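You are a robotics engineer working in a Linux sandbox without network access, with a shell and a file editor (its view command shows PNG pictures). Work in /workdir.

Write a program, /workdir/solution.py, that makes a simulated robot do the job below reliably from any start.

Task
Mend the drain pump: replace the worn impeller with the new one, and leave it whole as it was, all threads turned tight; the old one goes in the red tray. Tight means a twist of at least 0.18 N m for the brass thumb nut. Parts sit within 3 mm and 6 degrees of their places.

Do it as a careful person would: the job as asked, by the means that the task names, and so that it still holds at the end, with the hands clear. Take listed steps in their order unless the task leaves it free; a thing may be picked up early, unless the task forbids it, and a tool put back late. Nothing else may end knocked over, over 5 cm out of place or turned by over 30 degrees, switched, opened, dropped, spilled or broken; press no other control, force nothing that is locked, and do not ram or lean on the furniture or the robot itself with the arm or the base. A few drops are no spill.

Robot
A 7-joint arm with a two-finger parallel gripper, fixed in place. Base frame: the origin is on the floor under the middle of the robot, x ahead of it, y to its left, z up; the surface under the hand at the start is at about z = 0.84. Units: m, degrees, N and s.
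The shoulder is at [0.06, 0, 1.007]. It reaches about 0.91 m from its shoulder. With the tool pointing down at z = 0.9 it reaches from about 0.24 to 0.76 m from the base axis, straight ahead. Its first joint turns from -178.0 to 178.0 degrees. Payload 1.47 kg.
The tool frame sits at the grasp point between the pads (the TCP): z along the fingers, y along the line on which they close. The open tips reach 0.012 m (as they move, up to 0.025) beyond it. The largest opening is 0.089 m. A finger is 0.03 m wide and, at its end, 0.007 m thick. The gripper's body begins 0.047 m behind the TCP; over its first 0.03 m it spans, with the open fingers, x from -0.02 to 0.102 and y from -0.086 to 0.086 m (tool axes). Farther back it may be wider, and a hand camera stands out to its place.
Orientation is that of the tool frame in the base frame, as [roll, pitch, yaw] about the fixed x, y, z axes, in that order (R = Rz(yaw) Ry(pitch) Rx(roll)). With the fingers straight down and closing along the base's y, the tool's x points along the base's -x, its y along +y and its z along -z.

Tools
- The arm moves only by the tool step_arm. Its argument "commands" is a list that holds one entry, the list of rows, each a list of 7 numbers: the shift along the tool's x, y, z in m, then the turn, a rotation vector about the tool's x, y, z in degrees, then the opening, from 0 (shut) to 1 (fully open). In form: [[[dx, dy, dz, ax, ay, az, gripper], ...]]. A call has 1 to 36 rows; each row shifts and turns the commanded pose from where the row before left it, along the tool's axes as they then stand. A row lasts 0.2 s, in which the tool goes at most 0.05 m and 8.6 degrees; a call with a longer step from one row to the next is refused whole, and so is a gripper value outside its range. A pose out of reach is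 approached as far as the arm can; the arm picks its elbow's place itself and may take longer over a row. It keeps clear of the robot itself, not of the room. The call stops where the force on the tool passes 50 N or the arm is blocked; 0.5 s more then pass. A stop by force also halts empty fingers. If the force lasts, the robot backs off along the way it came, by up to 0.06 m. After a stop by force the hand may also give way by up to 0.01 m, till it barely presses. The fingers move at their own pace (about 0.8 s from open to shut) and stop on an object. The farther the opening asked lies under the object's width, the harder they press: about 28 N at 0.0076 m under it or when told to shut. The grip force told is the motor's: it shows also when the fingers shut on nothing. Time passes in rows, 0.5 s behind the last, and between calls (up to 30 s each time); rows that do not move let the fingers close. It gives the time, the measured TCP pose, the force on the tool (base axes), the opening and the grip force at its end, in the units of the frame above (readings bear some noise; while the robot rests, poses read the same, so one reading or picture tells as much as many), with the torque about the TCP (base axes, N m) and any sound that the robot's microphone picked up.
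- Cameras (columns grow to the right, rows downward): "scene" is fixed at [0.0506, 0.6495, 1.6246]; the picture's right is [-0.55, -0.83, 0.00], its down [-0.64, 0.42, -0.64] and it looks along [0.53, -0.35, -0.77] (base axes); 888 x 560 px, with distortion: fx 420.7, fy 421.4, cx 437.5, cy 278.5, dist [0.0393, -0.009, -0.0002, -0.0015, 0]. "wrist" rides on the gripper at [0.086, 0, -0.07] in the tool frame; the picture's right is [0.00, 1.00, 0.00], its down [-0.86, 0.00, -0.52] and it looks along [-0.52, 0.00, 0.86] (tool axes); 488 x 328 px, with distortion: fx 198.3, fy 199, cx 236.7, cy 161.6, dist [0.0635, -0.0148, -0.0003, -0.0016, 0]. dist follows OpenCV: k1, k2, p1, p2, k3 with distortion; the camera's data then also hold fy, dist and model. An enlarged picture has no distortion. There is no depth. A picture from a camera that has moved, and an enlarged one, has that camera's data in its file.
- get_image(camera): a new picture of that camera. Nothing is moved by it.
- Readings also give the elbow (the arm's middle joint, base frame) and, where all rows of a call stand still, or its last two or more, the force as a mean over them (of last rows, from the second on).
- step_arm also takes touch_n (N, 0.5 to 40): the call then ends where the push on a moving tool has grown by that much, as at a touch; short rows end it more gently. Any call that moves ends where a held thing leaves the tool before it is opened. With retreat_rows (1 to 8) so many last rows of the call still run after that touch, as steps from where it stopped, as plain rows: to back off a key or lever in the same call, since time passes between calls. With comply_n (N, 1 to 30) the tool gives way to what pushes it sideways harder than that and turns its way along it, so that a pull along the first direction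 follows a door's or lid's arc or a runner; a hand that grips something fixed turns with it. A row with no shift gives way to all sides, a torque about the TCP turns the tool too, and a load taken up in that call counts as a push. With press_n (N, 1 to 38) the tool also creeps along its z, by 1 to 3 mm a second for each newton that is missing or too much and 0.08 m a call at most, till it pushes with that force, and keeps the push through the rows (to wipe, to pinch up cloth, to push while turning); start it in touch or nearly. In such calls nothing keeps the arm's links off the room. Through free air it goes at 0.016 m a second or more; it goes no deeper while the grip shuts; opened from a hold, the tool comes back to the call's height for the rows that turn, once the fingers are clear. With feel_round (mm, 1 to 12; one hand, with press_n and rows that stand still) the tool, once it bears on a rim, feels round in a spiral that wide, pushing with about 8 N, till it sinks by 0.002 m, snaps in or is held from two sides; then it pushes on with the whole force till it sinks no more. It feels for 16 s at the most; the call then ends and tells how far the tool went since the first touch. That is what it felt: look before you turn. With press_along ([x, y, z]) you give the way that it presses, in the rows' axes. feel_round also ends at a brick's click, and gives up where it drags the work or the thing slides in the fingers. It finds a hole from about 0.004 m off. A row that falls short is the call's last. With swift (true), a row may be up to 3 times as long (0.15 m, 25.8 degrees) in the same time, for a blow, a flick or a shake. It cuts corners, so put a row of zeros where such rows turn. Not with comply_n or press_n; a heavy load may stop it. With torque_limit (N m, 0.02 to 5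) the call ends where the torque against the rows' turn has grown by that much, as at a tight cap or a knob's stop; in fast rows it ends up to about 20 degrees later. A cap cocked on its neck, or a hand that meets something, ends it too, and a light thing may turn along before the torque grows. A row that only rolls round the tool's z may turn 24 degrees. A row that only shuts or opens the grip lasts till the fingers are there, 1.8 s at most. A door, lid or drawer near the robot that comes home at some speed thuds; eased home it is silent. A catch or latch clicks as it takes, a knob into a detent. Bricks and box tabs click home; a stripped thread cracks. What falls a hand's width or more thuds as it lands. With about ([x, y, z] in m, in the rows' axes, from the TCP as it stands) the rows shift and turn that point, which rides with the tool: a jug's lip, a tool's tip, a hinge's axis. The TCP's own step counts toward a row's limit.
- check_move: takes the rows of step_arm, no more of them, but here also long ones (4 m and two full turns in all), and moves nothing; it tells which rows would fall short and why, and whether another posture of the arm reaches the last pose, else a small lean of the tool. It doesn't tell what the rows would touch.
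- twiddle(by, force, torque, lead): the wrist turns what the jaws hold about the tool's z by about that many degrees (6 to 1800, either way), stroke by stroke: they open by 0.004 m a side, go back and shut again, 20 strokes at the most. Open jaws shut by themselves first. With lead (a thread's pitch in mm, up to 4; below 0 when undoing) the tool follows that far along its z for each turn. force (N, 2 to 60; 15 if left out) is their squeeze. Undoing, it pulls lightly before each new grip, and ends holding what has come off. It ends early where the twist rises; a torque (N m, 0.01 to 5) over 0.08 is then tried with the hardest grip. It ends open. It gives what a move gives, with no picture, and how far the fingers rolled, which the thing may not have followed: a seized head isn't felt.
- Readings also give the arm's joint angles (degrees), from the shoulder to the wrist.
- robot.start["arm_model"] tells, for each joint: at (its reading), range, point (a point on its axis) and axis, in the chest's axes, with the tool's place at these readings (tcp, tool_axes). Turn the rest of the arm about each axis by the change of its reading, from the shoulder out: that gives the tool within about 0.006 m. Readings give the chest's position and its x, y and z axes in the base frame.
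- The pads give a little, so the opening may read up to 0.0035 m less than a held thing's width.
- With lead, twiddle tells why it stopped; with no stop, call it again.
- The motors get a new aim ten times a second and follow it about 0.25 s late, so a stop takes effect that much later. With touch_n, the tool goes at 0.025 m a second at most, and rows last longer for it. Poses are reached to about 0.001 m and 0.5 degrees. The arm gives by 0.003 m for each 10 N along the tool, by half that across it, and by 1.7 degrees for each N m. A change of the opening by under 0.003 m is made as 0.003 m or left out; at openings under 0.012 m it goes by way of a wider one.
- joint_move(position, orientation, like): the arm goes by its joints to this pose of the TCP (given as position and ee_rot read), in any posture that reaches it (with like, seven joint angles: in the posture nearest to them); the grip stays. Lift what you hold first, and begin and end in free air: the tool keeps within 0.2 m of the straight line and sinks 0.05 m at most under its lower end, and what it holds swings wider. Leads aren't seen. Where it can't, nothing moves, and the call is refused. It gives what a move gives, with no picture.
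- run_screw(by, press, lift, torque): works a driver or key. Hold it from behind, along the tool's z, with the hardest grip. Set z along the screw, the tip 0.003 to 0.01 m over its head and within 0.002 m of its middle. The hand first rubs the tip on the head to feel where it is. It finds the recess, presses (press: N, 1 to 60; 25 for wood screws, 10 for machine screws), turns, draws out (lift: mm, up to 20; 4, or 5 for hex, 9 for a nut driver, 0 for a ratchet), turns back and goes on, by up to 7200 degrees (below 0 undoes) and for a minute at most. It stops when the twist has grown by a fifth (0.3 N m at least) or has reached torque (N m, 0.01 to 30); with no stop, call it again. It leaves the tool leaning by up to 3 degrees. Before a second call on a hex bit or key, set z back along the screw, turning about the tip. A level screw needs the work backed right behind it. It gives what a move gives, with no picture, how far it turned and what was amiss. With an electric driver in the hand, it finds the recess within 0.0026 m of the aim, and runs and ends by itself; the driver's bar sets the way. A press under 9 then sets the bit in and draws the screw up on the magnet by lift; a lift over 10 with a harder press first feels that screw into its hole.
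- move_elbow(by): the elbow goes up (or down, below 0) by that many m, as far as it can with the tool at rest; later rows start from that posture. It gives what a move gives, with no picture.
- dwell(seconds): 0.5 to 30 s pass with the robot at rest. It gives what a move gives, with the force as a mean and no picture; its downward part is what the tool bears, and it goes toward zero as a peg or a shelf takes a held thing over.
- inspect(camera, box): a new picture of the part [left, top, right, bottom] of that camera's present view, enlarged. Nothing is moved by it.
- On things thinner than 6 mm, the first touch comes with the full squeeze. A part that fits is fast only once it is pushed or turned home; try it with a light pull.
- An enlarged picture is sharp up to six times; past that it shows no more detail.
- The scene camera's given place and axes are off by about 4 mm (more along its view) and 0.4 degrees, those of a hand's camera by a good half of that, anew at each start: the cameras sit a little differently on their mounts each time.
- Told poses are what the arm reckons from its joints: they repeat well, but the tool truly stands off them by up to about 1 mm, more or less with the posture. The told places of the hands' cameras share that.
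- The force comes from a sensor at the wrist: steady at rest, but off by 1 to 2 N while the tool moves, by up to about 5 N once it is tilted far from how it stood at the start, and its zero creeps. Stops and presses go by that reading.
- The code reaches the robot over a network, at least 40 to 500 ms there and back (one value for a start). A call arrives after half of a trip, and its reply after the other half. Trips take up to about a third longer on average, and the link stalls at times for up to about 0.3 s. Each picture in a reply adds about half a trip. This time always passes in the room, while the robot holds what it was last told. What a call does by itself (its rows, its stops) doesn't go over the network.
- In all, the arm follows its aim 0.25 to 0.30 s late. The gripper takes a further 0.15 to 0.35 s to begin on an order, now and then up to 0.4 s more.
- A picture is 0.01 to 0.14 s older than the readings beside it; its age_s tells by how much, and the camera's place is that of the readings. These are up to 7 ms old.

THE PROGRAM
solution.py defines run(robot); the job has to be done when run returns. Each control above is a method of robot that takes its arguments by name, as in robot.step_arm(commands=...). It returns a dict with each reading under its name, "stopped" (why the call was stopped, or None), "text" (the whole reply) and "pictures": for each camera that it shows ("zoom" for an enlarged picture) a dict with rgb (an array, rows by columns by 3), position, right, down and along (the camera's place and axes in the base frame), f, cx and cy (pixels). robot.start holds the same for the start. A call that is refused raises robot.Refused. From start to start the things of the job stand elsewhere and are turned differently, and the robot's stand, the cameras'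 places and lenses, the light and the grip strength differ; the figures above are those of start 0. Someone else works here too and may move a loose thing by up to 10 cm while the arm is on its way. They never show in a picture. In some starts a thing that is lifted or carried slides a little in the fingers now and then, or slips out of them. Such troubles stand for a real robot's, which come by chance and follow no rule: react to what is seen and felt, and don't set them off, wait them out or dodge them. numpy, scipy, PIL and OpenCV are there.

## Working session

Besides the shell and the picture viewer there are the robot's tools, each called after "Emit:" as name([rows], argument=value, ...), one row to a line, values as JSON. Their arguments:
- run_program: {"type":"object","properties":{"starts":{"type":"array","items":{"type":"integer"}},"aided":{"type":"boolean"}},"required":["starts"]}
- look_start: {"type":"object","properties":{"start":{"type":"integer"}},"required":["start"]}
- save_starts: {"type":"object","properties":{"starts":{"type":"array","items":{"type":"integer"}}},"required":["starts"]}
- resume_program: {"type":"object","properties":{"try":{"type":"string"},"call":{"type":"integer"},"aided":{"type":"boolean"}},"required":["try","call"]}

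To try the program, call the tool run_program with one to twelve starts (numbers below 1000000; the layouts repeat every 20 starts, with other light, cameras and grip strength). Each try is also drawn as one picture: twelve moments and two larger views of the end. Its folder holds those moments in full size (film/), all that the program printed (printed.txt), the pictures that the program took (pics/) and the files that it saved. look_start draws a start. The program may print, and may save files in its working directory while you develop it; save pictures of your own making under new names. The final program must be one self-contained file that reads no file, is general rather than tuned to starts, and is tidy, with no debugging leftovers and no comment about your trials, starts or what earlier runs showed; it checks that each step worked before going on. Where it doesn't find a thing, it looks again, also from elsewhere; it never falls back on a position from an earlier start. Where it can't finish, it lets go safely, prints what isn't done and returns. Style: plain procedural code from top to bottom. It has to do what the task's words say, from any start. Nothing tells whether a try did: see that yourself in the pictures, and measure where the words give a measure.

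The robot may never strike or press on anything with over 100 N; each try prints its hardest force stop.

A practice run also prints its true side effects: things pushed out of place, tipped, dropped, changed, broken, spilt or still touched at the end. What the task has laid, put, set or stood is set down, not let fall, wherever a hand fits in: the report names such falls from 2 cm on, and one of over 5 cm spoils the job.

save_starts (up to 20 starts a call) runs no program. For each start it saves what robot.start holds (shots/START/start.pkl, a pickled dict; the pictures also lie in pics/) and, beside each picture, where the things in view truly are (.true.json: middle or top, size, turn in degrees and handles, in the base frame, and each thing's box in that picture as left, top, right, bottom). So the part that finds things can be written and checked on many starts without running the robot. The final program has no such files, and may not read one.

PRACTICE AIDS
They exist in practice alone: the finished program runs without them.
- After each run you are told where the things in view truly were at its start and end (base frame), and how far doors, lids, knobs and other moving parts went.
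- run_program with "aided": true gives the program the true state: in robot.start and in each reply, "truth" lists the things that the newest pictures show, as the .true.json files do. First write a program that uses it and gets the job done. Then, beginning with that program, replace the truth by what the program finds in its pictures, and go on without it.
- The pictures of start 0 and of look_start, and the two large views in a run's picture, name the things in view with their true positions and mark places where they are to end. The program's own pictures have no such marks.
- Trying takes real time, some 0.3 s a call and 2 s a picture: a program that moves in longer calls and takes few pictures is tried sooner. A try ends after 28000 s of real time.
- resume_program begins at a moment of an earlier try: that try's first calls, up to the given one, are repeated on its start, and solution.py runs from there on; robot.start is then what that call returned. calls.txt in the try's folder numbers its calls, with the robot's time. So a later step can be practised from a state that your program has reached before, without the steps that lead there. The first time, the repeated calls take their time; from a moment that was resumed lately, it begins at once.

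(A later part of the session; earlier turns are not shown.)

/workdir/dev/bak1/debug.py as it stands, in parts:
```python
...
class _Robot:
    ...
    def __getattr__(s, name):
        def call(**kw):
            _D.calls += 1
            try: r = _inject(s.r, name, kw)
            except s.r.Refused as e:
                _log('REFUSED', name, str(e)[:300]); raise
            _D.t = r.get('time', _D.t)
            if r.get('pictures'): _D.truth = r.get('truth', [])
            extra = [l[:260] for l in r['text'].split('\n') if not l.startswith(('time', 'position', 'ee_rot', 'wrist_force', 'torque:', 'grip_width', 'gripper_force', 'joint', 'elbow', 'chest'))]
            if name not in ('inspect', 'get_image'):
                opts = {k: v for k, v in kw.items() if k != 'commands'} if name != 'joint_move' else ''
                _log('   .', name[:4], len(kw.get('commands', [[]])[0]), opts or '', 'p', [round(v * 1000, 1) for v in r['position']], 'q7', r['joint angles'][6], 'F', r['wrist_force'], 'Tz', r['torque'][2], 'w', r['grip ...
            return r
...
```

```bash
cd /workdir/dev && sed -i "s/'elbow', 'chest'))\]/'elbow', 'chest', 'stops so', 'mean force'))]/; s/extra = \[l\[:260\]/extra = [l[:75]/" debug.py; awk '$1>=246 && $1<=261' ../runs/021_start115/log.txt | cut -c1-210; echo; awk '$1>=416 && $1<=423' ../runs/021_start112/log.txt | cut -c1-130
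```

```text
 246  457.7    . step 1  p [629.9, 150.8, 1057.7] q7 -53.2 F [-0.9, 0.0, 0.6] Tz 0.01 w 0.068  ['mean force: [-0.64, 0.13, 0.58]']
 247  460.1    . step 8  p [630.9, 151.0, 1059.8] q7 -67.5 F [-0.5, 0.6, -0.2] Tz 0.08 w 0.068  
 248  463.9    . step 2 {'touch_n': 6} p [630.9, 150.9, 982.5] q7 -53.6 F [-0.6, 0.4, -0.3] Tz 0.08 w 0.0676  
 248  463.9 LEAN_IN chamber [-0 10 111 | y-90 tilt 120] open 0.068 part at [0 -0 111 | y0 tilt 180]
 249  465.4    . step 1 {'touch_n': 4} p [630.5, 151.3, 962.8] q7 -51.3 F [-0.4, 0.4, 0.0] Tz 0.06 w 0.0676  
 250  468.6    . step 13 {'touch_n': 3} p [630.3, 130.4, 950.5] q7 -48.4 F [-0.7, 0.5, -0.2] Tz 0.09 w 0.068  
 251  470.4    . step 1  p [630.3, 130.5, 950.8] q7 -48.4 F [-0.7, 0.6, -0.1] Tz 0.1 w 0.056  ['mean force: [-0.67, 0.56, -0.09]']
 252  471.9    . step 1 {'touch_n': 12} p [630.7, 134.3, 953.5] q7 -49.0 F [2.7, 3.3, -0.5] Tz -0.05 w 0.056 STOP ["stopped in row 1: the force on the tool changed by as much as was asked; the commanded pose no
 252  471.9 TROUBLE the hand met something on its way
 253  473.2    . step 36 {'touch_n': 3} p [630.6, 134.4, 951.1] q7 -48.9 F [0.3, 0.9, -0.1] Tz 0.06 w 0.056 STOP ["stopped in row 3: the force on the tool changed by as much as was asked; the commanded pose now
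 254  474.3    . step 36 {'touch_n': 3} p [630.6, 134.4, 951.2] q7 -48.9 F [0.1, 0.9, 0.1] Tz 0.05 w 0.056 STOP ["stopped in row 2: the force on the tool changed by as much as was asked; the commanded pose now 
 255  475.6    . step 1  p [630.4, 133.0, 951.2] q7 -48.7 F [-0.4, 0.6, 0.1] Tz 0.06 w 0.068  ['mean force: [0.19, 1.07, -0.06]']
 256  477.9    . step 1 {'touch_n': 6} p [630.7, 167.5, 971.0] q7 -54.6 F [-0.6, 0.2, -0.2] Tz 0.08 w 0.068  
 257  480.7    . step 4  p [629.5, 167.7, 1059.8] q7 -75.7 F [-0.5, 0.4, 0.0] Tz 0.07 w 0.068  
 258  482.2    . step 1  p [629.6, 167.5, 1059.9] q7 -75.7 F [-0.7, 0.4, 0.0] Tz 0.09 w 0.0888  ['mean force: [-0.67, 0.43, -0.06]']
 259  483.0    . step 18  p [629.3, 167.3, 1059.8] q7 -75.8 F [-0.8, 0.5, 0.0] Tz 0.11 w 0.0888  ['out of reach, approached as far as the arm can: row 1 (row 1: the arm is stretched; short by 0.004 m and 5.0 de
 259  483.0 TROUBLE a place is out of reach
 260  483.9    . step 18  p [629.3, 167.4, 1059.7] q7 -75.8 F [-0.6, 0.3, 0.0] Tz 0.08 w 0.0888  ['out of reach, approached as far as the arm can: row 1 (row 1: the arm is stretched; short by 0.004 m and 5.0 de
 260  483.9 TROUBLE a place is out of reach
 261  484.9    . step 18  p [628.7, 166.8, 1059.7] q7 -76.0 F [-0.6, 0.5, -0.1] Tz 0.08 w 0.0888  ['out of reach, approached as far as the arm can: row 1 (row 1: the arm is stretched; short by 0.004 m and 5.0 d
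 261  484.9 TROUBLE a place is out of reach

 416  823.8    . step 1  p [629.9, 120.7, 978.7] q7 28.0 F [0.1, 0.1, -0.4] Tz 0.02 w 0.0124  ['mean force: [0.14, 0.07, -0.48]']
 417  825.2    . step 3  p [630.5, 119.6, 987.2] q7 28.3 F [0.1, -0.1, -0.2] Tz 0.02 w 0.0124  
 418  828.9    . step 16 {'touch_n': 3} p [630.3, 120.1, 964.9] q7 27.5 F [0.0, -0.1, 0.1] Tz 0.02 w 0.0124 STOP ["stopped in row 
 419  830.5    . step 4  p [630.3, 120.1, 964.7] q7 27.4 F [-3.2, 1.0, 9.2] Tz 0.01 w 0.0124  
 420  832.1    . step 4  p [630.2, 120.1, 962.0] q7 27.2 F [-5.1, 1.7, 14.7] Tz 0.0 w 0.0128  
 421  833.7    . step 4  p [630.2, 120.2, 961.8] q7 27.2 F [-8.3, 2.4, 23.6] Tz -0.01 w 0.0133  
 422  835.3    . step 4  p [630.3, 120.3, 961.7] q7 27.2 F [-11.0, 3.2, 31.6] Tz -0.02 w 0.0136  
 423  836.6    . step 2  p [631.3, 120.5, 962.1] q7 27.4 F [-2.8, 0.1, 3.7] Tz 0.0 w 0.0128 STOP ['stops so far: 1, the hardest at
```

```bash
cd /workdir/dev; wc -l p*.py; cat p0_head.py p1_shapes.py
```

```text
   77 p0_head.py
  162 p1_shapes.py
  189 p2_vision.py
  320 p3_arm.py
  677 p4_job.py
 1425 total
"""Mends the drain pump: takes it apart, swaps the impeller, puts it together and tightens both nuts.

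Lengths are in m and angles in degrees, except in the shapes' drawings, which are in mm.
Poses are 4 x 4 matrices. A part's own frame stands at the middle of its foot, with y along the studs.
"""
from functools import cache
from itertools import product
from types import SimpleNamespace

import cv2
import numpy as np
from scipy.spatial.transform import Rotation


class Trouble(Exception):
    """A step did not work out; it may be tried again."""


class Missing(Exception):
    """A part was looked for everywhere and not seen."""


# ---------------------------------------------------------------- poses

def pose(position=(0, 0, 0), yaw=0.0):
    T = np.eye(4)
    T[:3, :3] = Rotation.from_euler('z', yaw, degrees=True).as_matrix()
    T[:3, 3] = position
    return T


def nudged(T, by):
    """T shifted (m) and turned (rad) along its own axes."""
    D = pose(by[:3])
    D[:3, :3] = Rotation.from_rotvec(by[3:]).as_matrix()
    return T @ D


def between(A, B):
    """The shift (m) and turn (rad) along A's axes that lead to B."""
    D = np.linalg.inv(A) @ B
    return np.r_[D[:3, 3], Rotation.from_matrix(D[:3, :3]).as_rotvec()]


def raised(T, height):
    return pose([0, 0, height]) @ T


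def tilted(T, about_x, about_y):
    """T turned about its own x, then about its own y."""
    return nudged(nudged(T, np.radians([0, 0, 0, about_x, 0, 0])), np.radians([0, 0, 0, 0, about_y, 0]))


def backed(T, distance):
    return T @ pose([0, 0, -distance])


def carry(T, points):
    return np.asarray(points, float) @ T[:3, :3].T + T[:3, 3]


def yaw_of(T):
    return np.degrees(np.arctan2(-T[0, 1], T[1, 1]))


def lean_of(T):
    return np.degrees(np.arccos(min(1.0, abs(T[2, 2]))))


def apart(A, B):
    return np.linalg.norm(A[:2, 3] - B[:2, 3])


def wrap(angle, period=360.0):
    return (angle + period / 2) % period - period / 2


# ---------------------------------------------------------------- shapes

def disc(r, x=0.0, y=0.0):
    return [(x, y, r)]


def slab(dx, dy, r=0.05, x=0.0, y=0.0):
    return [(x + i * (dx / 2 - r), y + j * (dy / 2 - r), r) for i in (-1, 1) for j in (-1, 1)]


def flange(r_middle, r_end):
    return disc(r_middle) + disc(r_end, 0, -48) + disc(r_end, 0, 48)


def hull(discs):
    """The corners of the convex hull of some discs, the first one repeated at the end."""
    angles = np.arange(180) * np.pi / 90
    cloud = np.vstack([np.c_[x + r * np.cos(angles), y + r * np.sin(angles)] for x, y, r in discs])
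    ring = cloud[cv2.convexHull(cloud.astype(np.float32), returnPoints=False)[:, 0]]
    return np.vstack([ring, ring[:1]])


def outline(discs, z, spacing):
    """Evenly spaced points round a hull (m), with their tangents."""
    ring = hull(discs)
    run = np.r_[0, np.cumsum(np.linalg.norm(np.diff(ring, axis=0), axis=1))]
    n = 4 * max(5, int(run[-1] / spacing / 4))
    at = (np.arange(n) + 0.5) * run[-1] / n
    ahead, behind = [np.c_[np.interp((at + d) % run[-1], run, ring[:, 0]),
                           np.interp((at + d) % run[-1], run, ring[:, 1]), np.full(n, z)] for d in (0.2, -0.2)]
    way = ahead - behind
    return (ahead + behind) / 2000, way / np.linalg.norm(way, axis=1)[:, None]


def solid_of(discs, low, high):
    """A prism as half-spaces, rows of an outward normal and its distance (m); the foot comes last."""
    ring = cv2.approxPolyDP(hull(discs)[:-1].astype(np.float32), 0.06, True)[:, 0].astype(float)
    normals = (np.roll(ring, -1, 0) - ring)[:, ::-1] * [1, -1]
    normals /= np.linalg.norm(normals, axis=1)[:, None]
    sides = np.c_[normals, np.zeros(len(ring)), (normals * ring).sum(1) / 1000]
    return np.vstack([sides, [0, 0, 1, high / 1000], [0, 0, -1, -low / 1000]])


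def carry_solid(T, solid):
    normals = solid[:, :3] @ T[:3, :3].T
    return np.c_[normals, solid[:, 3] + normals @ T[:3, 3]]


def outside(solid, points):
    """About how far each point lies outside a solid."""
    return (points @ solid[:, :3].T - solid[:, 3]).max(1)


def hides(solid, points, eye):
    """Whether a solid stands between each point and the eye."""
    room = solid[:, 3] - 0.0001 - points @ solid[:, :3].T
    rate = (eye - points) @ solid[:, :3].T + 1e-12
    share = room / rate
    return np.where(rate < 0, share, 0).max(1) < np.where(rate > 0, share, 1).min(1)


def shape_of(points, ways, solids, skin, colour, period, posts, masks):
    """posts are the solids that are cylinders, masks those that hide the skin under another colour."""
    return SimpleNamespace(points=points, ways=ways, solids=solids, skin=skin, colour=colour, period=period,
                           posts=posts, masks=masks,
                           radius=np.linalg.norm(np.vstack([points, skin])[:, :2], axis=1).max())


def drawing(prisms=(), marks=(), blinds=(), paint=(), colour=None, period=360, spacing=2.0):
    """A thing to look for; it looks the same after a turn by period (0: after any turn).

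    prisms (discs, foot, top) give edges and hide what is behind them; marks (discs, z) only give
    edges; blinds only hide; paint (discs, z) are loops that lie on the thing's colour."""
    solids = [solid_of(*prism) for prism in [*prisms, *blinds]]
    edges = [np.hstack(outline(discs, z, spacing)) for discs, z in marks]
    for discs, low, high in prisms:
        for z, inward in ((high, -0.0005), (low, 0.0005)):
            loop = np.hstack(outline(discs, z, spacing))
            edges.append(loop[np.all([outside(s, loop[:, :3] + [0, 0, inward]) > -0.0002 for s in solids], 0)])
    edges = np.vstack(edges)
    skin = np.vstack([outline(discs, z, 4 * spacing)[0] for discs, z in paint])
    posts = [np.array([*discs[0], low, high]) / 1000 for discs, low, high in [*prisms, *blinds] if len(discs) == 1]
    return shape_of(edges[:, :3], edges[:, 3:], solids, skin, colour, period, posts, [])


def assembly(pieces):
    """Shapes at their poses as one shape, with the first one's colour and period."""
    first = pieces[0][0]
    solids = [carry_solid(T, solid) for shape, T in pieces for solid in shape.solids]
    return shape_of(np.vstack([carry(T, shape.points) for shape, T in pieces]),
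                    np.vstack([shape.ways @ T[:3, :3].T for shape, T in pieces]),
                    solids, first.skin, first.colour, first.period, [], solids)


def unhidden(solids, points, eye):
    seen = np.ones(len(points), bool)
    for solid in solids:
        seen[seen] = ~hides(solid, points[seen], eye)
    return seen


def contour(shape, T, eye):
    """Points and tangents, in the shape's frame, of the edges and flanks that it shows to an eye."""
    eye = carry(np.linalg.inv(T), eye)
    points, ways = [shape.points], [shape.ways]
    for x, y, r, low, high in shape.posts:
        across = np.array([y - eye[1], eye[0] - x])
        if np.linalg.norm(across) > 1.2 * abs(eye[2]):
            flanks = [[*([x, y] + side * across / np.linalg.norm(across)), z]
                      for side in (-r, r) for z in np.arange(low + 0.001, high, r / 12)]
            points.append(flanks)
            ways.append([[0, 0, 1]] * len(flanks))
    points, ways = np.vstack(points), np.vstack(ways)
    seen = unhidden(shape.solids, points, eye)
    return points[seen], ways[seen]


def lies(shape):
    """The ways in which a shape may lie, as poses that put its lowest point at height 0."""
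    for roll in range(0, 360 if shape.period == 360 else 181, 18):
        for pitch in (0, -18, 18) if shape.period else (0,):
            T = tilted(pose(), pitch, roll)
            yield raised(T, -carry(T, shape.points)[:, 2].min())


# Colours are ranges of log(red / green) and of log(blue / green).
BLUE, SLATE = (-1.3, -0.1, 0.12, 1.0), (-0.45, -0.02, 0.0, 0.4)
CREAM, GREY = (-0.03, 0.14, -0.26, 0.02), (-0.08, 0.12, -0.2, 0.08)
BRASS, YELLOW = (0.0, 0.7, -2.5, -0.2), (0.0, 0.35, -2.5, -0.55)
RED, BROWN = (0.6, 2.5, -0.7, 0.4), (0.25, 0.75, -0.8, -0.2)

STUD_HOLES = [disc(3.6, 0, -48), disc(3.6, 0, 48)]
NUT = drawing([(disc(13.25), 10, 20)], [(disc(3.5), 20), (disc(3.5), 0), (disc(8), 0)], [(disc(8), 0, 10)],
              [(disc(7), 15), (disc(11), 15)], BRASS, 0, 1.2)
COVER = drawing([(flange(27, 10.5), 0, 6)],
                [(hole, z) for hole in STUD_HOLES for z in (0, 6)] + [(disc(8), 0), (disc(8), 26)],
                [(disc(11.3), 6, 25.5)], [(flange(23, 7.5), 3)], BLUE, 180)
PLATE = drawing([(flange(29, 12), 0, 6)], [(hole, z) for hole in STUD_HOLES + [disc(9.3)] for z in (0, 6)], [],
                [(flange(25, 8), 3), (disc(14), 3)], CREAM, 180)
CHAMBER = drawing([(disc(28), 0, 27), (disc(8, 0, -48), 0, 27), (disc(8, 0, 48), 0, 27)],
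                  [(hole, z) for hole in STUD_HOLES + [disc(21)] for z in (0, 27)],
                  [(slab(6, 84), 0, 27), (slab(15, 50, 1, 20, -36), 6, 20)],
                  [(disc(24.5), 13), (slab(2, 30, 1, 20, -44), 13), (slab(8, 30, 1, 20, -44), 13)], GREY, 360)
CAP = drawing([(disc(7.9), 0.4, 10.8)], [(disc(2.8), 0.4)], [], [(disc(3), 6), (disc(6), 6)], YELLOW, 0, 1.0)
NEW, WORN = [drawing([(disc(18), 0, 3), (disc(9), 3, 16), (slab(36, 3), 3, 15), (slab(3, 36), 3, vane)],
                     [(slab(8.5, 8.5), 0), (slab(8.5, 8.5), 16)], [], [(disc(7.3), 12), (disc(14), 2)], colour, period, 1.0)
             for vane, colour, period in ((15, GREY, 90), (8, BROWN, 180))]
TRAY = drawing([], [(slab(100, 120, 13), 25), (slab(95, 115, 10.5), 25)],
               [(slab(3, 108, x=x), 0, 24) for x in (-48, 48)] + [(slab(88, 3, y=y), 0, 24) for y in (-58, 58)],
               [(slab(70, 90, 5), 4), (slab(45, 60, 5), 4)], RED, 180, 4.0)
MOTOR = drawing([(slab(120, 170, 3), 0, 10), (flange(29, 12), 78, 84)], [(disc(21), 84)],
                [(slab(56, 84), 10, 50), (slab(30, 44, 2, -30, 0), 15, 48), (disc(24), 50, 78),
                 (disc(3, 0, -48), 84, 129), (disc(3, 0, 48), 84, 129)],
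                [(slab(108, 158, 3), 10)], SLATE, 180, 2.5)

# How far a pose may be off its guess, in shift (m) and turn (rad).
LEVEL = [0.004, 0.004, 0.0002, 0.002, 0.002, 0.08]
UPRIGHT = [0.004, 0.004, 0.004, 0.002, 0.002, 0.08]
FREE = [0.004, 0.004, 0.004, 0.05, 0.05, 0.08]
LOOSE = [0.01, 0.01, 0.01, 0.2, 0.2, 0.2]
```

```bash
cd /workdir/dev; cat p2_vision.py
```

```text
# ---------------------------------------------------------------- pictures

def view_of(picture, error=np.zeros(6), screens=()):
    """A picture with its camera; error is how the camera sits off its told pose, screens hide things."""
    told = np.eye(4)
    told[:3] = np.c_[picture['right'], picture['down'], picture['along'], picture['position']]
    told[:3, :3] = Rotation.from_matrix(told[:3, :3]).as_matrix()
    dist = picture.get('dist')
    return SimpleNamespace(rgb=cv2.GaussianBlur(picture['rgb'].astype(np.float32), (0, 0), 0.8),
                           told=told, camera=nudged(told, error), screens=list(screens),
                           f=np.array([picture['f'], picture.get('fy', picture['f'])]),
                           centre=np.array([picture['cx'], picture['cy']]),
                           dist=np.zeros(5) if dist is None else dist)


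def project(view, points, camera=None):
    local = carry(np.linalg.inv(view.camera if camera is None else camera), points)
    x, y = [np.clip(local[..., k] / np.maximum(local[..., 2], 1e-3), -1.8, 1.8) for k in (0, 1)]
    k1, k2, p1, p2, k3 = view.dist
    r2 = x * x + y * y
    gain = 1 + r2 * (k1 + r2 * (k2 + r2 * k3))
    return np.stack([x * gain + 2 * p1 * x * y + p2 * (r2 + 2 * x * x),
                     y * gain + 2 * p2 * x * y + p1 * (r2 + 2 * y * y)], -1) * view.f + view.centre


def sample(view, pixels):
    pixels = pixels.astype(np.float32)
    return cv2.remap(view.rgb, pixels[..., 0], pixels[..., 1], cv2.INTER_LINEAR, borderMode=cv2.BORDER_REPLICATE)


def framed(view, pixels):
    return np.all((pixels > 3) & (pixels < np.array(view.rgb.shape[1::-1]) - 4), -1)


def visible(view, points, solids=()):
    """Which points are in the picture, hidden neither by a screen nor by one of some more solids."""
    return framed(view, project(view, points)) & unhidden([*view.screens, *solids], points, view.camera[:3, 3])


def tint(rgb, colour):
    """1 where a pixel has the colour, fading to 0 beside it."""
    level = np.log(rgb + 4)
    red, blue = level[..., 0] - level[..., 1], level[..., 2] - level[..., 1]
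    miss = np.max([colour[0] - red, red - colour[1], colour[2] - blue, blue - colour[3]], 0)
    return np.clip(1 - miss / 0.08, 0, 1) * (rgb.max(-1) > 25)


def painted(view, shape, T):
    """The share of a shape's visible skin that has its colour."""
    skin = carry(T, shape.skin)
    skin = skin[visible(view, skin, [carry_solid(T, solid) for solid in shape.masks])]
    return tint(sample(view, project(view, skin)[None]), shape.colour).mean() if len(skin) else 0.0


def plan_view(view, centre, half, cell):
    """The picture laid flat at the centre's height: rows run along y, columns along x."""
    span = np.arange(-half, half + 1) * cell
    x, y = np.meshgrid(centre[0] + span, centre[1] + span)
    pixels = project(view, np.stack([x, y, np.full_like(x, centre[2])], -1))
    return sample(view, pixels), framed(view, pixels)


def gradients(rgb):
    return [cv2.Sobel(np.log(rgb + 30), cv2.CV_32F, k, 1 - k) / 8 for k in (1, 0)]


def search(view, shape, guess, reach, swing=180.0, count=1, cell=None):
    """The likeliest poses of a shape within reach (m) of a guess and within swing (degrees) about the vertical."""
    cell = cell or max(0.0007, shape.radius / 55, reach / 200)
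    wide = reach > 0.03 or swing > 30
    points, ways = contour(shape, guess, guess[:3, 3] + [0, 0, 0.35] if wide else view.camera[:3, 3])
    seen = np.flatnonzero(wide | visible(view, carry(guess, points)))
    seen = seen[::max(1, len(seen) // 130)]
    points, ways, skin = [p @ guess[:3, :3].T for p in (points[seen], ways[seen], shape.skin)]
    n, rim = int(reach / cell) + 1, int(np.linalg.norm(np.vstack([points, skin])[:, :2], axis=1).max() / cell) + 2
    edges, paint = {}, {}
    for level in {round(z / cell) for z in np.r_[points[:, 2], skin[:, 2]]}:
        rgb, valid = plan_view(view, guess[:3, 3] + [0, 0, level * cell], n + rim, cell)
        dx, dy = gradients(rgb)
        field = np.stack([(dx * dx - dy * dy).sum(-1), 2 * (dx * dy).sum(-1)], -1)
        field *= (valid / (np.linalg.norm(field, axis=-1) + 0.025 ** 2))[..., None]
        edges[level] = cv2.split(cv2.GaussianBlur(field, (0, 0), 0.8))
        paint[level] = (tint(rgb, shape.colour) * valid).astype(np.float32)

    def cells(turn, cloud):
        return (np.rint(carry(turn, cloud) / cell).astype(int) + [rim, rim, 0]).tolist()

    if lean_of(guess) < 10:
        swing = min(swing, shape.period / 2)
    size = 2 * n + 1
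    best, best_yaw = np.full((size, size), -1.0, np.float32), np.zeros((size, size))
    for yaw in np.linspace(-swing, swing, 2 * int(swing / np.degrees(2 * cell / shape.radius)) + 1):
        turn, score = pose(yaw=yaw), np.zeros_like(best)
        for (j, i, level), (a, b, _) in zip(cells(turn, points), carry(turn, ways).tolist()):
            for layer, weight in zip(edges[level], (b * b - a * a, -2 * a * b)):
                cv2.scaleAdd(layer[i:i + size, j:j + size], weight / len(points), score, score)
        for j, i, level in cells(turn, skin):
            cv2.scaleAdd(paint[level][i:i + size, j:j + size], 0.5 / len(skin), score, score)
        best_yaw[score > best] = yaw
        best = np.maximum(best, score)
    found = []
    for _ in range(count):
        i, j = np.unravel_index(best.argmax(), best.shape)
        found.append(pose(guess[:3, 3] + [(j - n) * cell, (i - n) * cell, 0], best_yaw[i, j]) @ pose(-guess[:3, 3]) @ guess)
        best[max(0, i - 10):i + 11, max(0, j - 10):j + 11] = -1
    return found


def edges_near(view, shape, T, reach):
    """For each visible point of the outline, the picture's edges that cross its normal within reach."""
    points, ways = contour(shape, T, view.camera[:3, 3])
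    seen = visible(view, carry(T, points))
    points, ways = points[seen], ways[seen]
    if len(points) < 20:
        return None
    pixels = project(view, carry(T, points))
    way = project(view, carry(T, points + 1e-4 * ways)) - pixels
    way /= np.linalg.norm(way, axis=1)[:, None] + 1e-12
    normal = way[:, ::-1] * [1, -1]
    scale = view.f[0] / np.linalg.norm(carry(T, points.mean(0)) - view.camera[:3, 3])
    offsets = np.arange(-int(2 * reach * scale) - 6, int(2 * reach * scale) + 7) / 2
    across = pixels[:, None] + normal[:, None] * offsets[:, None]
    profile = np.log(np.mean([sample(view, across + s * way[:, None]) for s in (-1.5, 0, 1.5)], 0) + 30)
    slope = np.linalg.norm(profile[:, 3:] - profile[:, :-3], axis=-1) / 1.5
    left, middle, right = slope[:, :-2], slope[:, 1:-1], slope[:, 2:]
    peak = (middle > left) & (middle >= right)
    places = offsets[2:-3] + 0.25 + 0.25 * (left - right) / np.minimum(left - 2 * middle + right, -1e-9) * peak
    return SimpleNamespace(view=view, points=points, pixels=pixels, normal=normal, scale=scale,
                           places=places, strength=peak * middle ** 2 / (middle ** 2 + 0.035 ** 2))


def fit(views, shape, T, freedom, reach=0.002, error=None):
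    """Pulls a shape's outline onto the edges in some views, from up to reach (m) away.

    With error, the camera's error is fitted too. Gives the pose, the share of the outline
    that met an edge, and that error."""
    spread = np.r_[freedom, [] if error is None else [0.003] * 3 + [0.006] * 3]
    state = np.r_[np.zeros(6), [] if error is None else error]

    def misses(found, s):
        cameras = [e.view.camera if error is None else nudged(e.view.told, s[6:]) for e in found]
        moved = nudged(T, s[:6])
        return [((project(e.view, carry(moved, e.points), camera) - e.pixels) * e.normal).sum(1)
                for e, camera in zip(found, cameras)]

    for span in (reach, reach / 2, reach / 4, 0.0):
        if error is not None:
            for view in views:
                view.camera = nudged(view.told, state[6:])
        found = [e for view in views if (e := edges_near(view, shape, nudged(T, state[:6]), 2 * span + 0.0005))]
        if not found:
            return T, 0.0, error
        here = np.concatenate(misses(found, state))
        slopes = np.stack([np.concatenate(misses(found, state + 1e-5 * unit)) - here
                           for unit in np.eye(len(state))], 1) / 1e-5
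        for _ in range(5):
            gaps, weights = [], []
            for e, at in zip(found, misses(found, state)):
                gap = e.places - at[:, None]
                pull = e.strength * np.exp(-0.5 * (gap / max(0.7, e.scale * max(0.6 * span, 0.00025))) ** 2)
                pick = np.arange(len(at)), pull.argmax(1)
                gaps.append(gap[pick])
                weights.append(pull[pick])
            weighted = slopes.T * np.concatenate(weights) / 4
            state = state + np.linalg.solve(weighted @ slopes + np.diag(spread ** -2.0),
                                            weighted @ np.concatenate(gaps) - state / spread ** 2)
    return nudged(T, state[:6]), np.mean(np.concatenate(weights) > 0.2), state[6:]


def ranked(views, shape, fits):
    """The distinct poses of some fits that the views bear out, the one that explains most first."""
    merits, poses = [], []
    for T, share, _ in fits:
        shown = [visible(view, carry(T, contour(shape, T, view.camera[:3, 3])[0])).sum() for view in views]
        paint = np.average([painted(view, shape, T) for view in views], weights=np.add(shown, 1e-6))
        if share > 0.55 and paint > 0.5:
            merits.append(((share - 0.35) * sum(shown) * paint, T))
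    for _, T in sorted(merits, key=lambda m: -m[0]):
        turns = [0.02, 0.02, 0.02 * bool(shape.period)]
        if all(np.linalg.norm(between(T, other) * [1, 1, 1, *turns]) > 0.003 for other in poses):
            poses.append(T)
    return poses


def glimpses(view, shape, place, reach):
    """Poses at which a view seems to show a thing, however it lies, within reach of a place on its support."""
    starts = [T for lie in lies(shape)
              for T in search(view, shape, pose(place) @ lie, reach, count=2, cell=shape.radius / 35 + reach / 150)]
    return ranked([view], shape, [fit([view], shape, T, LOOSE, 0.005) for T in starts])
```

```bash
cd /workdir/dev; cat p3_arm.py
```

```text
# ---------------------------------------------------------------- the arm

arm = SimpleNamespace()  # the last readings, the pose last asked for, the camera's error, what is held
job = SimpleNamespace()  # the pump's pose and the parts

WIDE = 0.089     # largest opening
TRAVEL = 0.18    # height of the TCP over the bench at which it passes over the pump
HIGH = 0.22      # the same, for a tilted hand
PLAY = 0.012     # how much wider than a fallen part the fingers open
WRIST = 158.0    # the last joint is used up to this angle, either way
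GIVE = 0.0003    # how far the arm gives along the tool, m per N
PITCH = 0.001    # of the studs' thread
TIGHT = 0.28     # twist to reach on a nut, N m


def note(reply):
    arm.tool = pose(reply['position'])
    arm.tool[:3, :3] = Rotation.from_euler('xyz', reply['ee_rot'], degrees=True).as_matrix()
    arm.wrist, arm.width = reply['joint angles'][6], reply['grip_width']
    arm.force, arm.twist = np.array(reply['wrist_force']), reply['torque'][2]


def pointing_down(position, heading):
    """A tool pose; at heading 180 the camera is ahead of the fingers, at 90 it is to their right."""
    return pose(position, heading) @ np.diag([-1.0, 1, -1, 1])


def bearing(T):
    x, y = T[:2, 3] - arm.shoulder[:2]
    return np.degrees(np.arctan2(y, x))


def within_reach(T):
    """T, or the pose nearest to it at its height that a tool pointing down reaches."""
    way = T[:2, 3] - arm.shoulder[:2]
    farthest = 0.076 + np.sqrt(0.635 ** 2 - (T[2, 3] + 0.247 - arm.shoulder[2]) ** 2)
    distance = np.linalg.norm(way)
    return pose([*way * (np.clip(distance, 0.21, farthest) / distance - 1), 0]) @ T


def wrist_for(T):
    return wrap(180 - yaw_of(T) + bearing(T))


def tip_reach(width):
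    """How far the finger tips stand beyond the TCP at this opening."""
    return float(np.interp(width, [0, 0.015, 0.03, 0.045, 0.06, 0.075, WIDE],
                           [0.0242, 0.025, 0.0249, 0.0235, 0.0208, 0.0173, 0.0121]))


def rows_of(moves):
    return [[*map(float, m[:3]), *map(float, np.degrees(m[3:])), arm.opening / WIDE] for m in moves]


def step(moves, **options):
    """Runs shifts and turns along the tool's axes, one a row; tells whether a stop cut them short."""
    for first in range(0, len(moves), 36):
        batch = moves[first:first + 36]
        reply = arm.robot.step_arm(commands=[rows_of(batch)], **options)
        note(reply)
        for move in batch:
            arm.aim = nudged(arm.aim, move)
        slack = between(arm.tool, arm.aim)
        astray = np.linalg.norm(slack[:3]) > 0.0015 or np.linalg.norm(slack[3:]) > 0.015
        if reply['stopped'] or (astray and np.linalg.norm(arm.force) < 3):
            arm.aim = arm.tool
        if arm.held and arm.width < arm.held_width - 0.004:
            part, arm.held = arm.held, None
            if not part.mounted:
                part.pose, part.astray = arm.tool @ arm.grasp, True
            raise Trouble(f'the {part.name} slipped out of the fingers')
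        if reply['stopped']:
            return True
    return False


def glide(goal, stride=0.04, **options):
    """Takes the tool straight to a pose, turning the way the wrist allows; tells whether it was stopped."""
    start = arm.aim
    turn = arm.wrist - wrist_for(goal) + wrap(bearing(goal) - bearing(start))
    turn += wrap(yaw_of(goal) - yaw_of(start) - turn)
    lean = between(pose(yaw=turn) @ start, goal) * [0, 0, 0, 1, 1, 1]
    way = goal[:3, 3] - start[:3, 3]
    n = int(max(np.linalg.norm(way) / stride, (abs(turn) + np.degrees(np.linalg.norm(lean))) / 8)) + 1
    path = [nudged(pose(yaw=turn * k / n) @ start, lean * k / n) for k in range(n + 1)]
    for k, T in enumerate(path):
        T[:3, 3] = start[:3, 3] + way * k / n
    return step([between(A, B) for A, B in zip(path, path[1:])], **options)


def move(goal, stride=0.04, **options):
    """A glide that has to arrive."""
    if glide(goal, stride, **options):
        raise Trouble('the hand met something on its way')
    if np.linalg.norm(arm.tool[:3, 3] - goal[:3, 3]) > 0.008:
        raise Trouble('a place is out of reach')


def lift(height, stride=0.04, **options):
    """Takes the tool up (down, below 0) from where it is aimed; tells whether it was stopped."""
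    n = int(abs(height) / stride) + 1
    return step([np.r_[arm.aim[2, :3] * height / n, 0, 0, 0]] * n, **options)


def sink(height, force):
    """Lowers the tool to a height, or till something bears it; mere rubbing only holds it up for a moment."""
    for _ in range(6):
        before = arm.tool[2, 3]
        if not lift(height - arm.aim[2, 3], 0.0015, touch_n=force) or before - arm.tool[2, 3] < 0.001:
            return


def press(force):
    """Presses down on what the tool touches, using the arm's give as a spring."""
    idle = arm.force[2]
    for _ in range(6):
        missing = force - (arm.force[2] - idle)
        if missing < 3 or lift(-min(missing, 20) * GIVE, 0.0015):
            return


def settle(goal, tolerance=0.00035):
    """Brings the tool onto a nearby pose more exactly than a single move does."""
    move(goal, 0.004)
    for _ in range(6):
        miss = between(arm.tool, goal)
        if np.linalg.norm(miss * [1, 1, 0.3, 0.05, 0.05, 0.05]) < tolerance:
            return
        step([0.7 * miss])


def rise(height=TRAVEL):
    """Takes the tool up to a height over the bench."""
    missing = job.pump[2, 3] + height - arm.aim[2, 3]
    if missing > 0.004 and glide(within_reach(raised(arm.aim, missing)), 0.025):
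        raise Trouble('the hand caught on something while rising')


def travel(T, heading, height=TRAVEL):
    rise()
    move(within_reach(pointing_down([*T[:2, 3], job.pump[2, 3] + height], heading)), 0.02 if arm.held else 0.04)


def roll(angle, stride=23.5, lead=0.0, **options):
    """Turns the tool about its axis (tightening, above 0), following a thread; tells whether it was stopped."""
    n = int(abs(angle) / stride) + 1
    return step([np.array([0, 0, lead * angle / 360, 0, 0, np.radians(angle)]) / n] * n, **options)


def set_opening(width):
    if width > 0:
        arm.held = None
    if width != arm.opening:
        arm.opening = width
        step([np.zeros(6)])


# ---------------------------------------------------------------- looking

def finger_solids():
    end, half = tip_reach(arm.width) + 0.001, arm.width / 2
    return [carry_solid(arm.tool, np.array([[1, 0, 0, 0.016], [-1, 0, 0, 0.016], [0, 0, 1, end],
                                            [0, -side, 0, 0.0008 - half], [0, side, 0.5, half + 0.008 + 0.5 * end]]))
            for side in (-1, 1)]


def look(points, margin, past_held=True):
    """A picture by the hand's camera, enlarged to what lies within margin (m) of some points."""
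    corners = points[:, None] + margin * np.array([[1, 0, 0], [-1, 0, 0], [0, 1, 0], [0, -1, 0]])
    size = np.array(arm.lens.rgb.shape[1::-1])
    pixels = project(arm.lens, corners.reshape(-1, 3), arm.tool @ arm.mount)
    middle = np.clip((pixels.min(0) + pixels.max(0)) / 2, 40, size - 40)
    low, high = np.clip(pixels.min(0), 0, middle - 40), np.clip(pixels.max(0), middle + 40, size)
    picture = arm.robot.inspect(camera='wrist', box=[int(v) for v in (*low, *high)])['pictures']['zoom']
    screens = finger_solids()
    if arm.held and past_held:
        screens += [carry_solid(arm.tool @ arm.grasp, solid) for solid in arm.held.shape.solids]
    return view_of(picture, arm.error, screens)


def confirmed(view, shape, T, share):
    return share > 0.6 and painted(view, shape, T) > 0.3


def recognise(view, shape, guess, reach, swing):
    """The pose of an upright thing near a guess, or None; it keeps its height unless that is plainly off."""
    starts = guess, search(view, shape, guess, reach, swing)[0]
    start, T, share = max([(start, *fit([view], shape, start, UPRIGHT)[:2]) for start in starts], key=lambda f: f[2])
    if abs(T[2, 3] - guess[2, 3]) < 0.0045:
        level, level_share, _ = fit([view], shape, start, LEVEL)
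        if confirmed(view, shape, level, level_share):
            return level
    return T if confirmed(view, shape, T, share) else None


def measure(shape, guess, reach=0.008, swing=10.0):
    return recognise(look(carry(guess, shape.points), reach), shape, guess, reach, swing)


def examine(shape, guess):
    """Goes over a place and looks for a thing there."""
    travel(guess, pick_heading(guess, facing(90), 15, facing(90)))
    return measure(shape, guess, 0.025, 180)


def sightings(view, shape, guess, reach):
    """Poses within reach of a guess at which a picture seems to show a thing, the likeliest first."""
    fits = [fit([view], shape, T, UPRIGHT, 0.004)[:2] for T in search(view, shape, guess, reach, count=4)]
    fits.sort(key=lambda f: -f[1] - painted(view, shape, f[0]))
    return [raised(T, guess[2, 3] - T[2, 3]) for T, share in fits if confirmed(view, shape, T, share + 0.05)]


def stations(near):
    """Places on the bench from which to look for a thing, the nearest first."""
    grid = [job.pump @ pose([x, y, 0]) for x in (-0.2, 0.02, 0.2) for y in (-0.22, 0, 0.22)]
    return sorted([pose([*near[:2, 3], job.pump[2, 3]])] + grid, key=lambda T: apart(T, near))


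def overlook(station, turn=0):
    travel(station, bearing(station) + 180 + turn, 0.28)
    return look(station[None, :3, 3], 0.16)


def find(name, shape, guess):
    """Looks for an upright thing where it should be, then round there, then over the whole work place."""
    T = examine(shape, guess)
    if T is not None:
        return T
    for station in stations(guess):
        for sighting in sightings(overlook(station), shape, station, 0.14):
            T = examine(shape, sighting)
            if T is not None:
                return T
    raise Trouble(f'the {name} is nowhere to be seen')


def facing(heading):
    """A heading given along the pump's axes, in the base frame."""
    return yaw_of(job.pump) + heading


def pump_shape():
    return assembly([(MOTOR, pose())] + [(p.shape, p.seat) for p in job.parts if p.mounted and p is not arm.held])


def keep_pump(T):
    """Takes over a new pose of the pump, which stays level on the bench and faces the way it did."""
    if T is None:
        raise Trouble('the pump is not where it was')
    x, y, _ = carry(T, [0, 0, 0.1])
    job.pump = pose([x, y, job.pump[2, 3]], facing(wrap(yaw_of(T) - facing(0), 180)))


def visit_pump():
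    keep_pump(find('pump', pump_shape(), job.pump))


@cache
def hand_points(opening):
    """Points on the hand and the wrist, in the tool frame."""
    end, half = tip_reach(opening), opening / 2
    fingers = [(x, side * (half + out), end - up) for x in np.linspace(-0.015, 0.015, 5) for side in (-1, 1)
               for up in np.arange(0, 0.05, 0.008) for out in (0, 0.008 + 0.45 * up)]
    knuckles = product((-0.015, 0, 0.015), (-half - 0.043, half + 0.043), (-0.041, -0.06))
    body = [(side * (0.022 + 0.3 * up), y, -0.047 - up) for up in (0, 0.02, 0.05) for side in (-1, 0, 1)
            for y in np.linspace(-0.056, 0.056, 9)]
    camera = product((0.05, 0.07, 0.088, 0.106), (-0.02, 0, 0.02), (-0.058, -0.09))
    wrist = [(0.055 * np.cos(a), 0.055 * np.sin(a), z) for a in np.arange(12) * np.pi / 6 for z in (-0.13, -0.18, -0.24)]
    return np.array([*fingers, *knuckles, *body, *camera, *wrist])


def room_for(tool, part, opening):
    """How far the hand, coming down to this pose for a part, stays from the other things.

    There is no room where the hand has failed before."""
    if any(np.linalg.norm(between(tool, T) * [1, 1, 1, 0.04, 0.04, 0.04]) < 0.015 for T in job.failed):
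        return 0.0
    points = carry(tool, hand_points(opening))
    others = [(p.shape, p.pose) for p in job.parts if not p.mounted and not p.astray and p is not part]
    others += [(pump_shape(), raised(job.pump, 0.003)), (TRAY, job.tray)]
    return min(outside(carry_solid(T, solid)[:-1], points).min() for shape, T in others for solid in shape.solids)


def pick_heading(T, heading, period, liked, part=None):
    """Of the headings a period apart, the one nearest the liked one that the wrist reaches and that leaves room."""
    def cost(option):
        tool = pointing_down(T[:3, 3] + [0, 0, part.grip if part else 0], option)
        squeeze = max(0.0, 0.008 - room_for(tool, part, part.opening)) if part else 0.0
        return abs(wrap(option - liked)) + 1e4 * (abs(wrist_for(tool)) > WRIST + 8) + 5e4 * squeeze

    return min(heading + np.arange(0, 360, period), key=cost)


def free_spot(part):
    """Looks at the bench round a part's parking place and gives the nearest bare spot."""
    wanted = job.pump @ pose([*part.parking, 0])
    stand = wanted @ pose([0.05, 0, 0])
    travel(stand, pick_heading(stand, facing(0), 90, facing(90)))
    view = look(wanted[None, :3, 3], 0.16)
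    centre, cell, half = wanted[:3, 3], 0.002, 90
    rgb, valid = plan_view(view, centre, half, cell)
    busy = np.linalg.norm(np.dstack(gradients(rgb)), axis=-1) > 0.06
    x, y = np.meshgrid(*[np.arange(-half, half + 1) * cell] * 2)
    cells = np.c_[x.ravel(), y.ravel(), np.zeros(x.size)] + centre
    seen = valid.ravel() & unhidden(view.screens, cells, view.camera[:3, 3])
    seen = cv2.erode(seen.reshape(x.shape).astype(np.uint8), np.ones((9, 9))).ravel() > 0
    clutter = np.where(seen, busy.ravel(), 0.004)
    for other in job.parts:
        if not other.mounted and other is not part:
            clutter[np.linalg.norm(cells - other.pose[:3, 3], axis=1) < min(0.03, other.shape.radius + 0.005)] = 1

    def cost(spot):
        local = np.abs(carry(np.linalg.inv(spot), cells))
        under = (local[:, 0] < part.opening / 2 + 0.02) & (local[:, 1] < part.shape.radius + 0.012)
        room = room_for(pointing_down(spot[:3, 3] + [0, 0, part.grip], facing(90)), part, part.opening)
        return clutter[under].mean() + 0.1 * apart(spot, wanted) + (room < 0.012) + 10 * apart(spot, within_reach(raised(spot, 0.1)))

    return min([wanted @ pose([dx, dy, 0]) for dx in (-0.02, 0, 0.02, 0.04, 0.06) for dy in np.arange(-5, 6) * 0.02], key=cost)
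```

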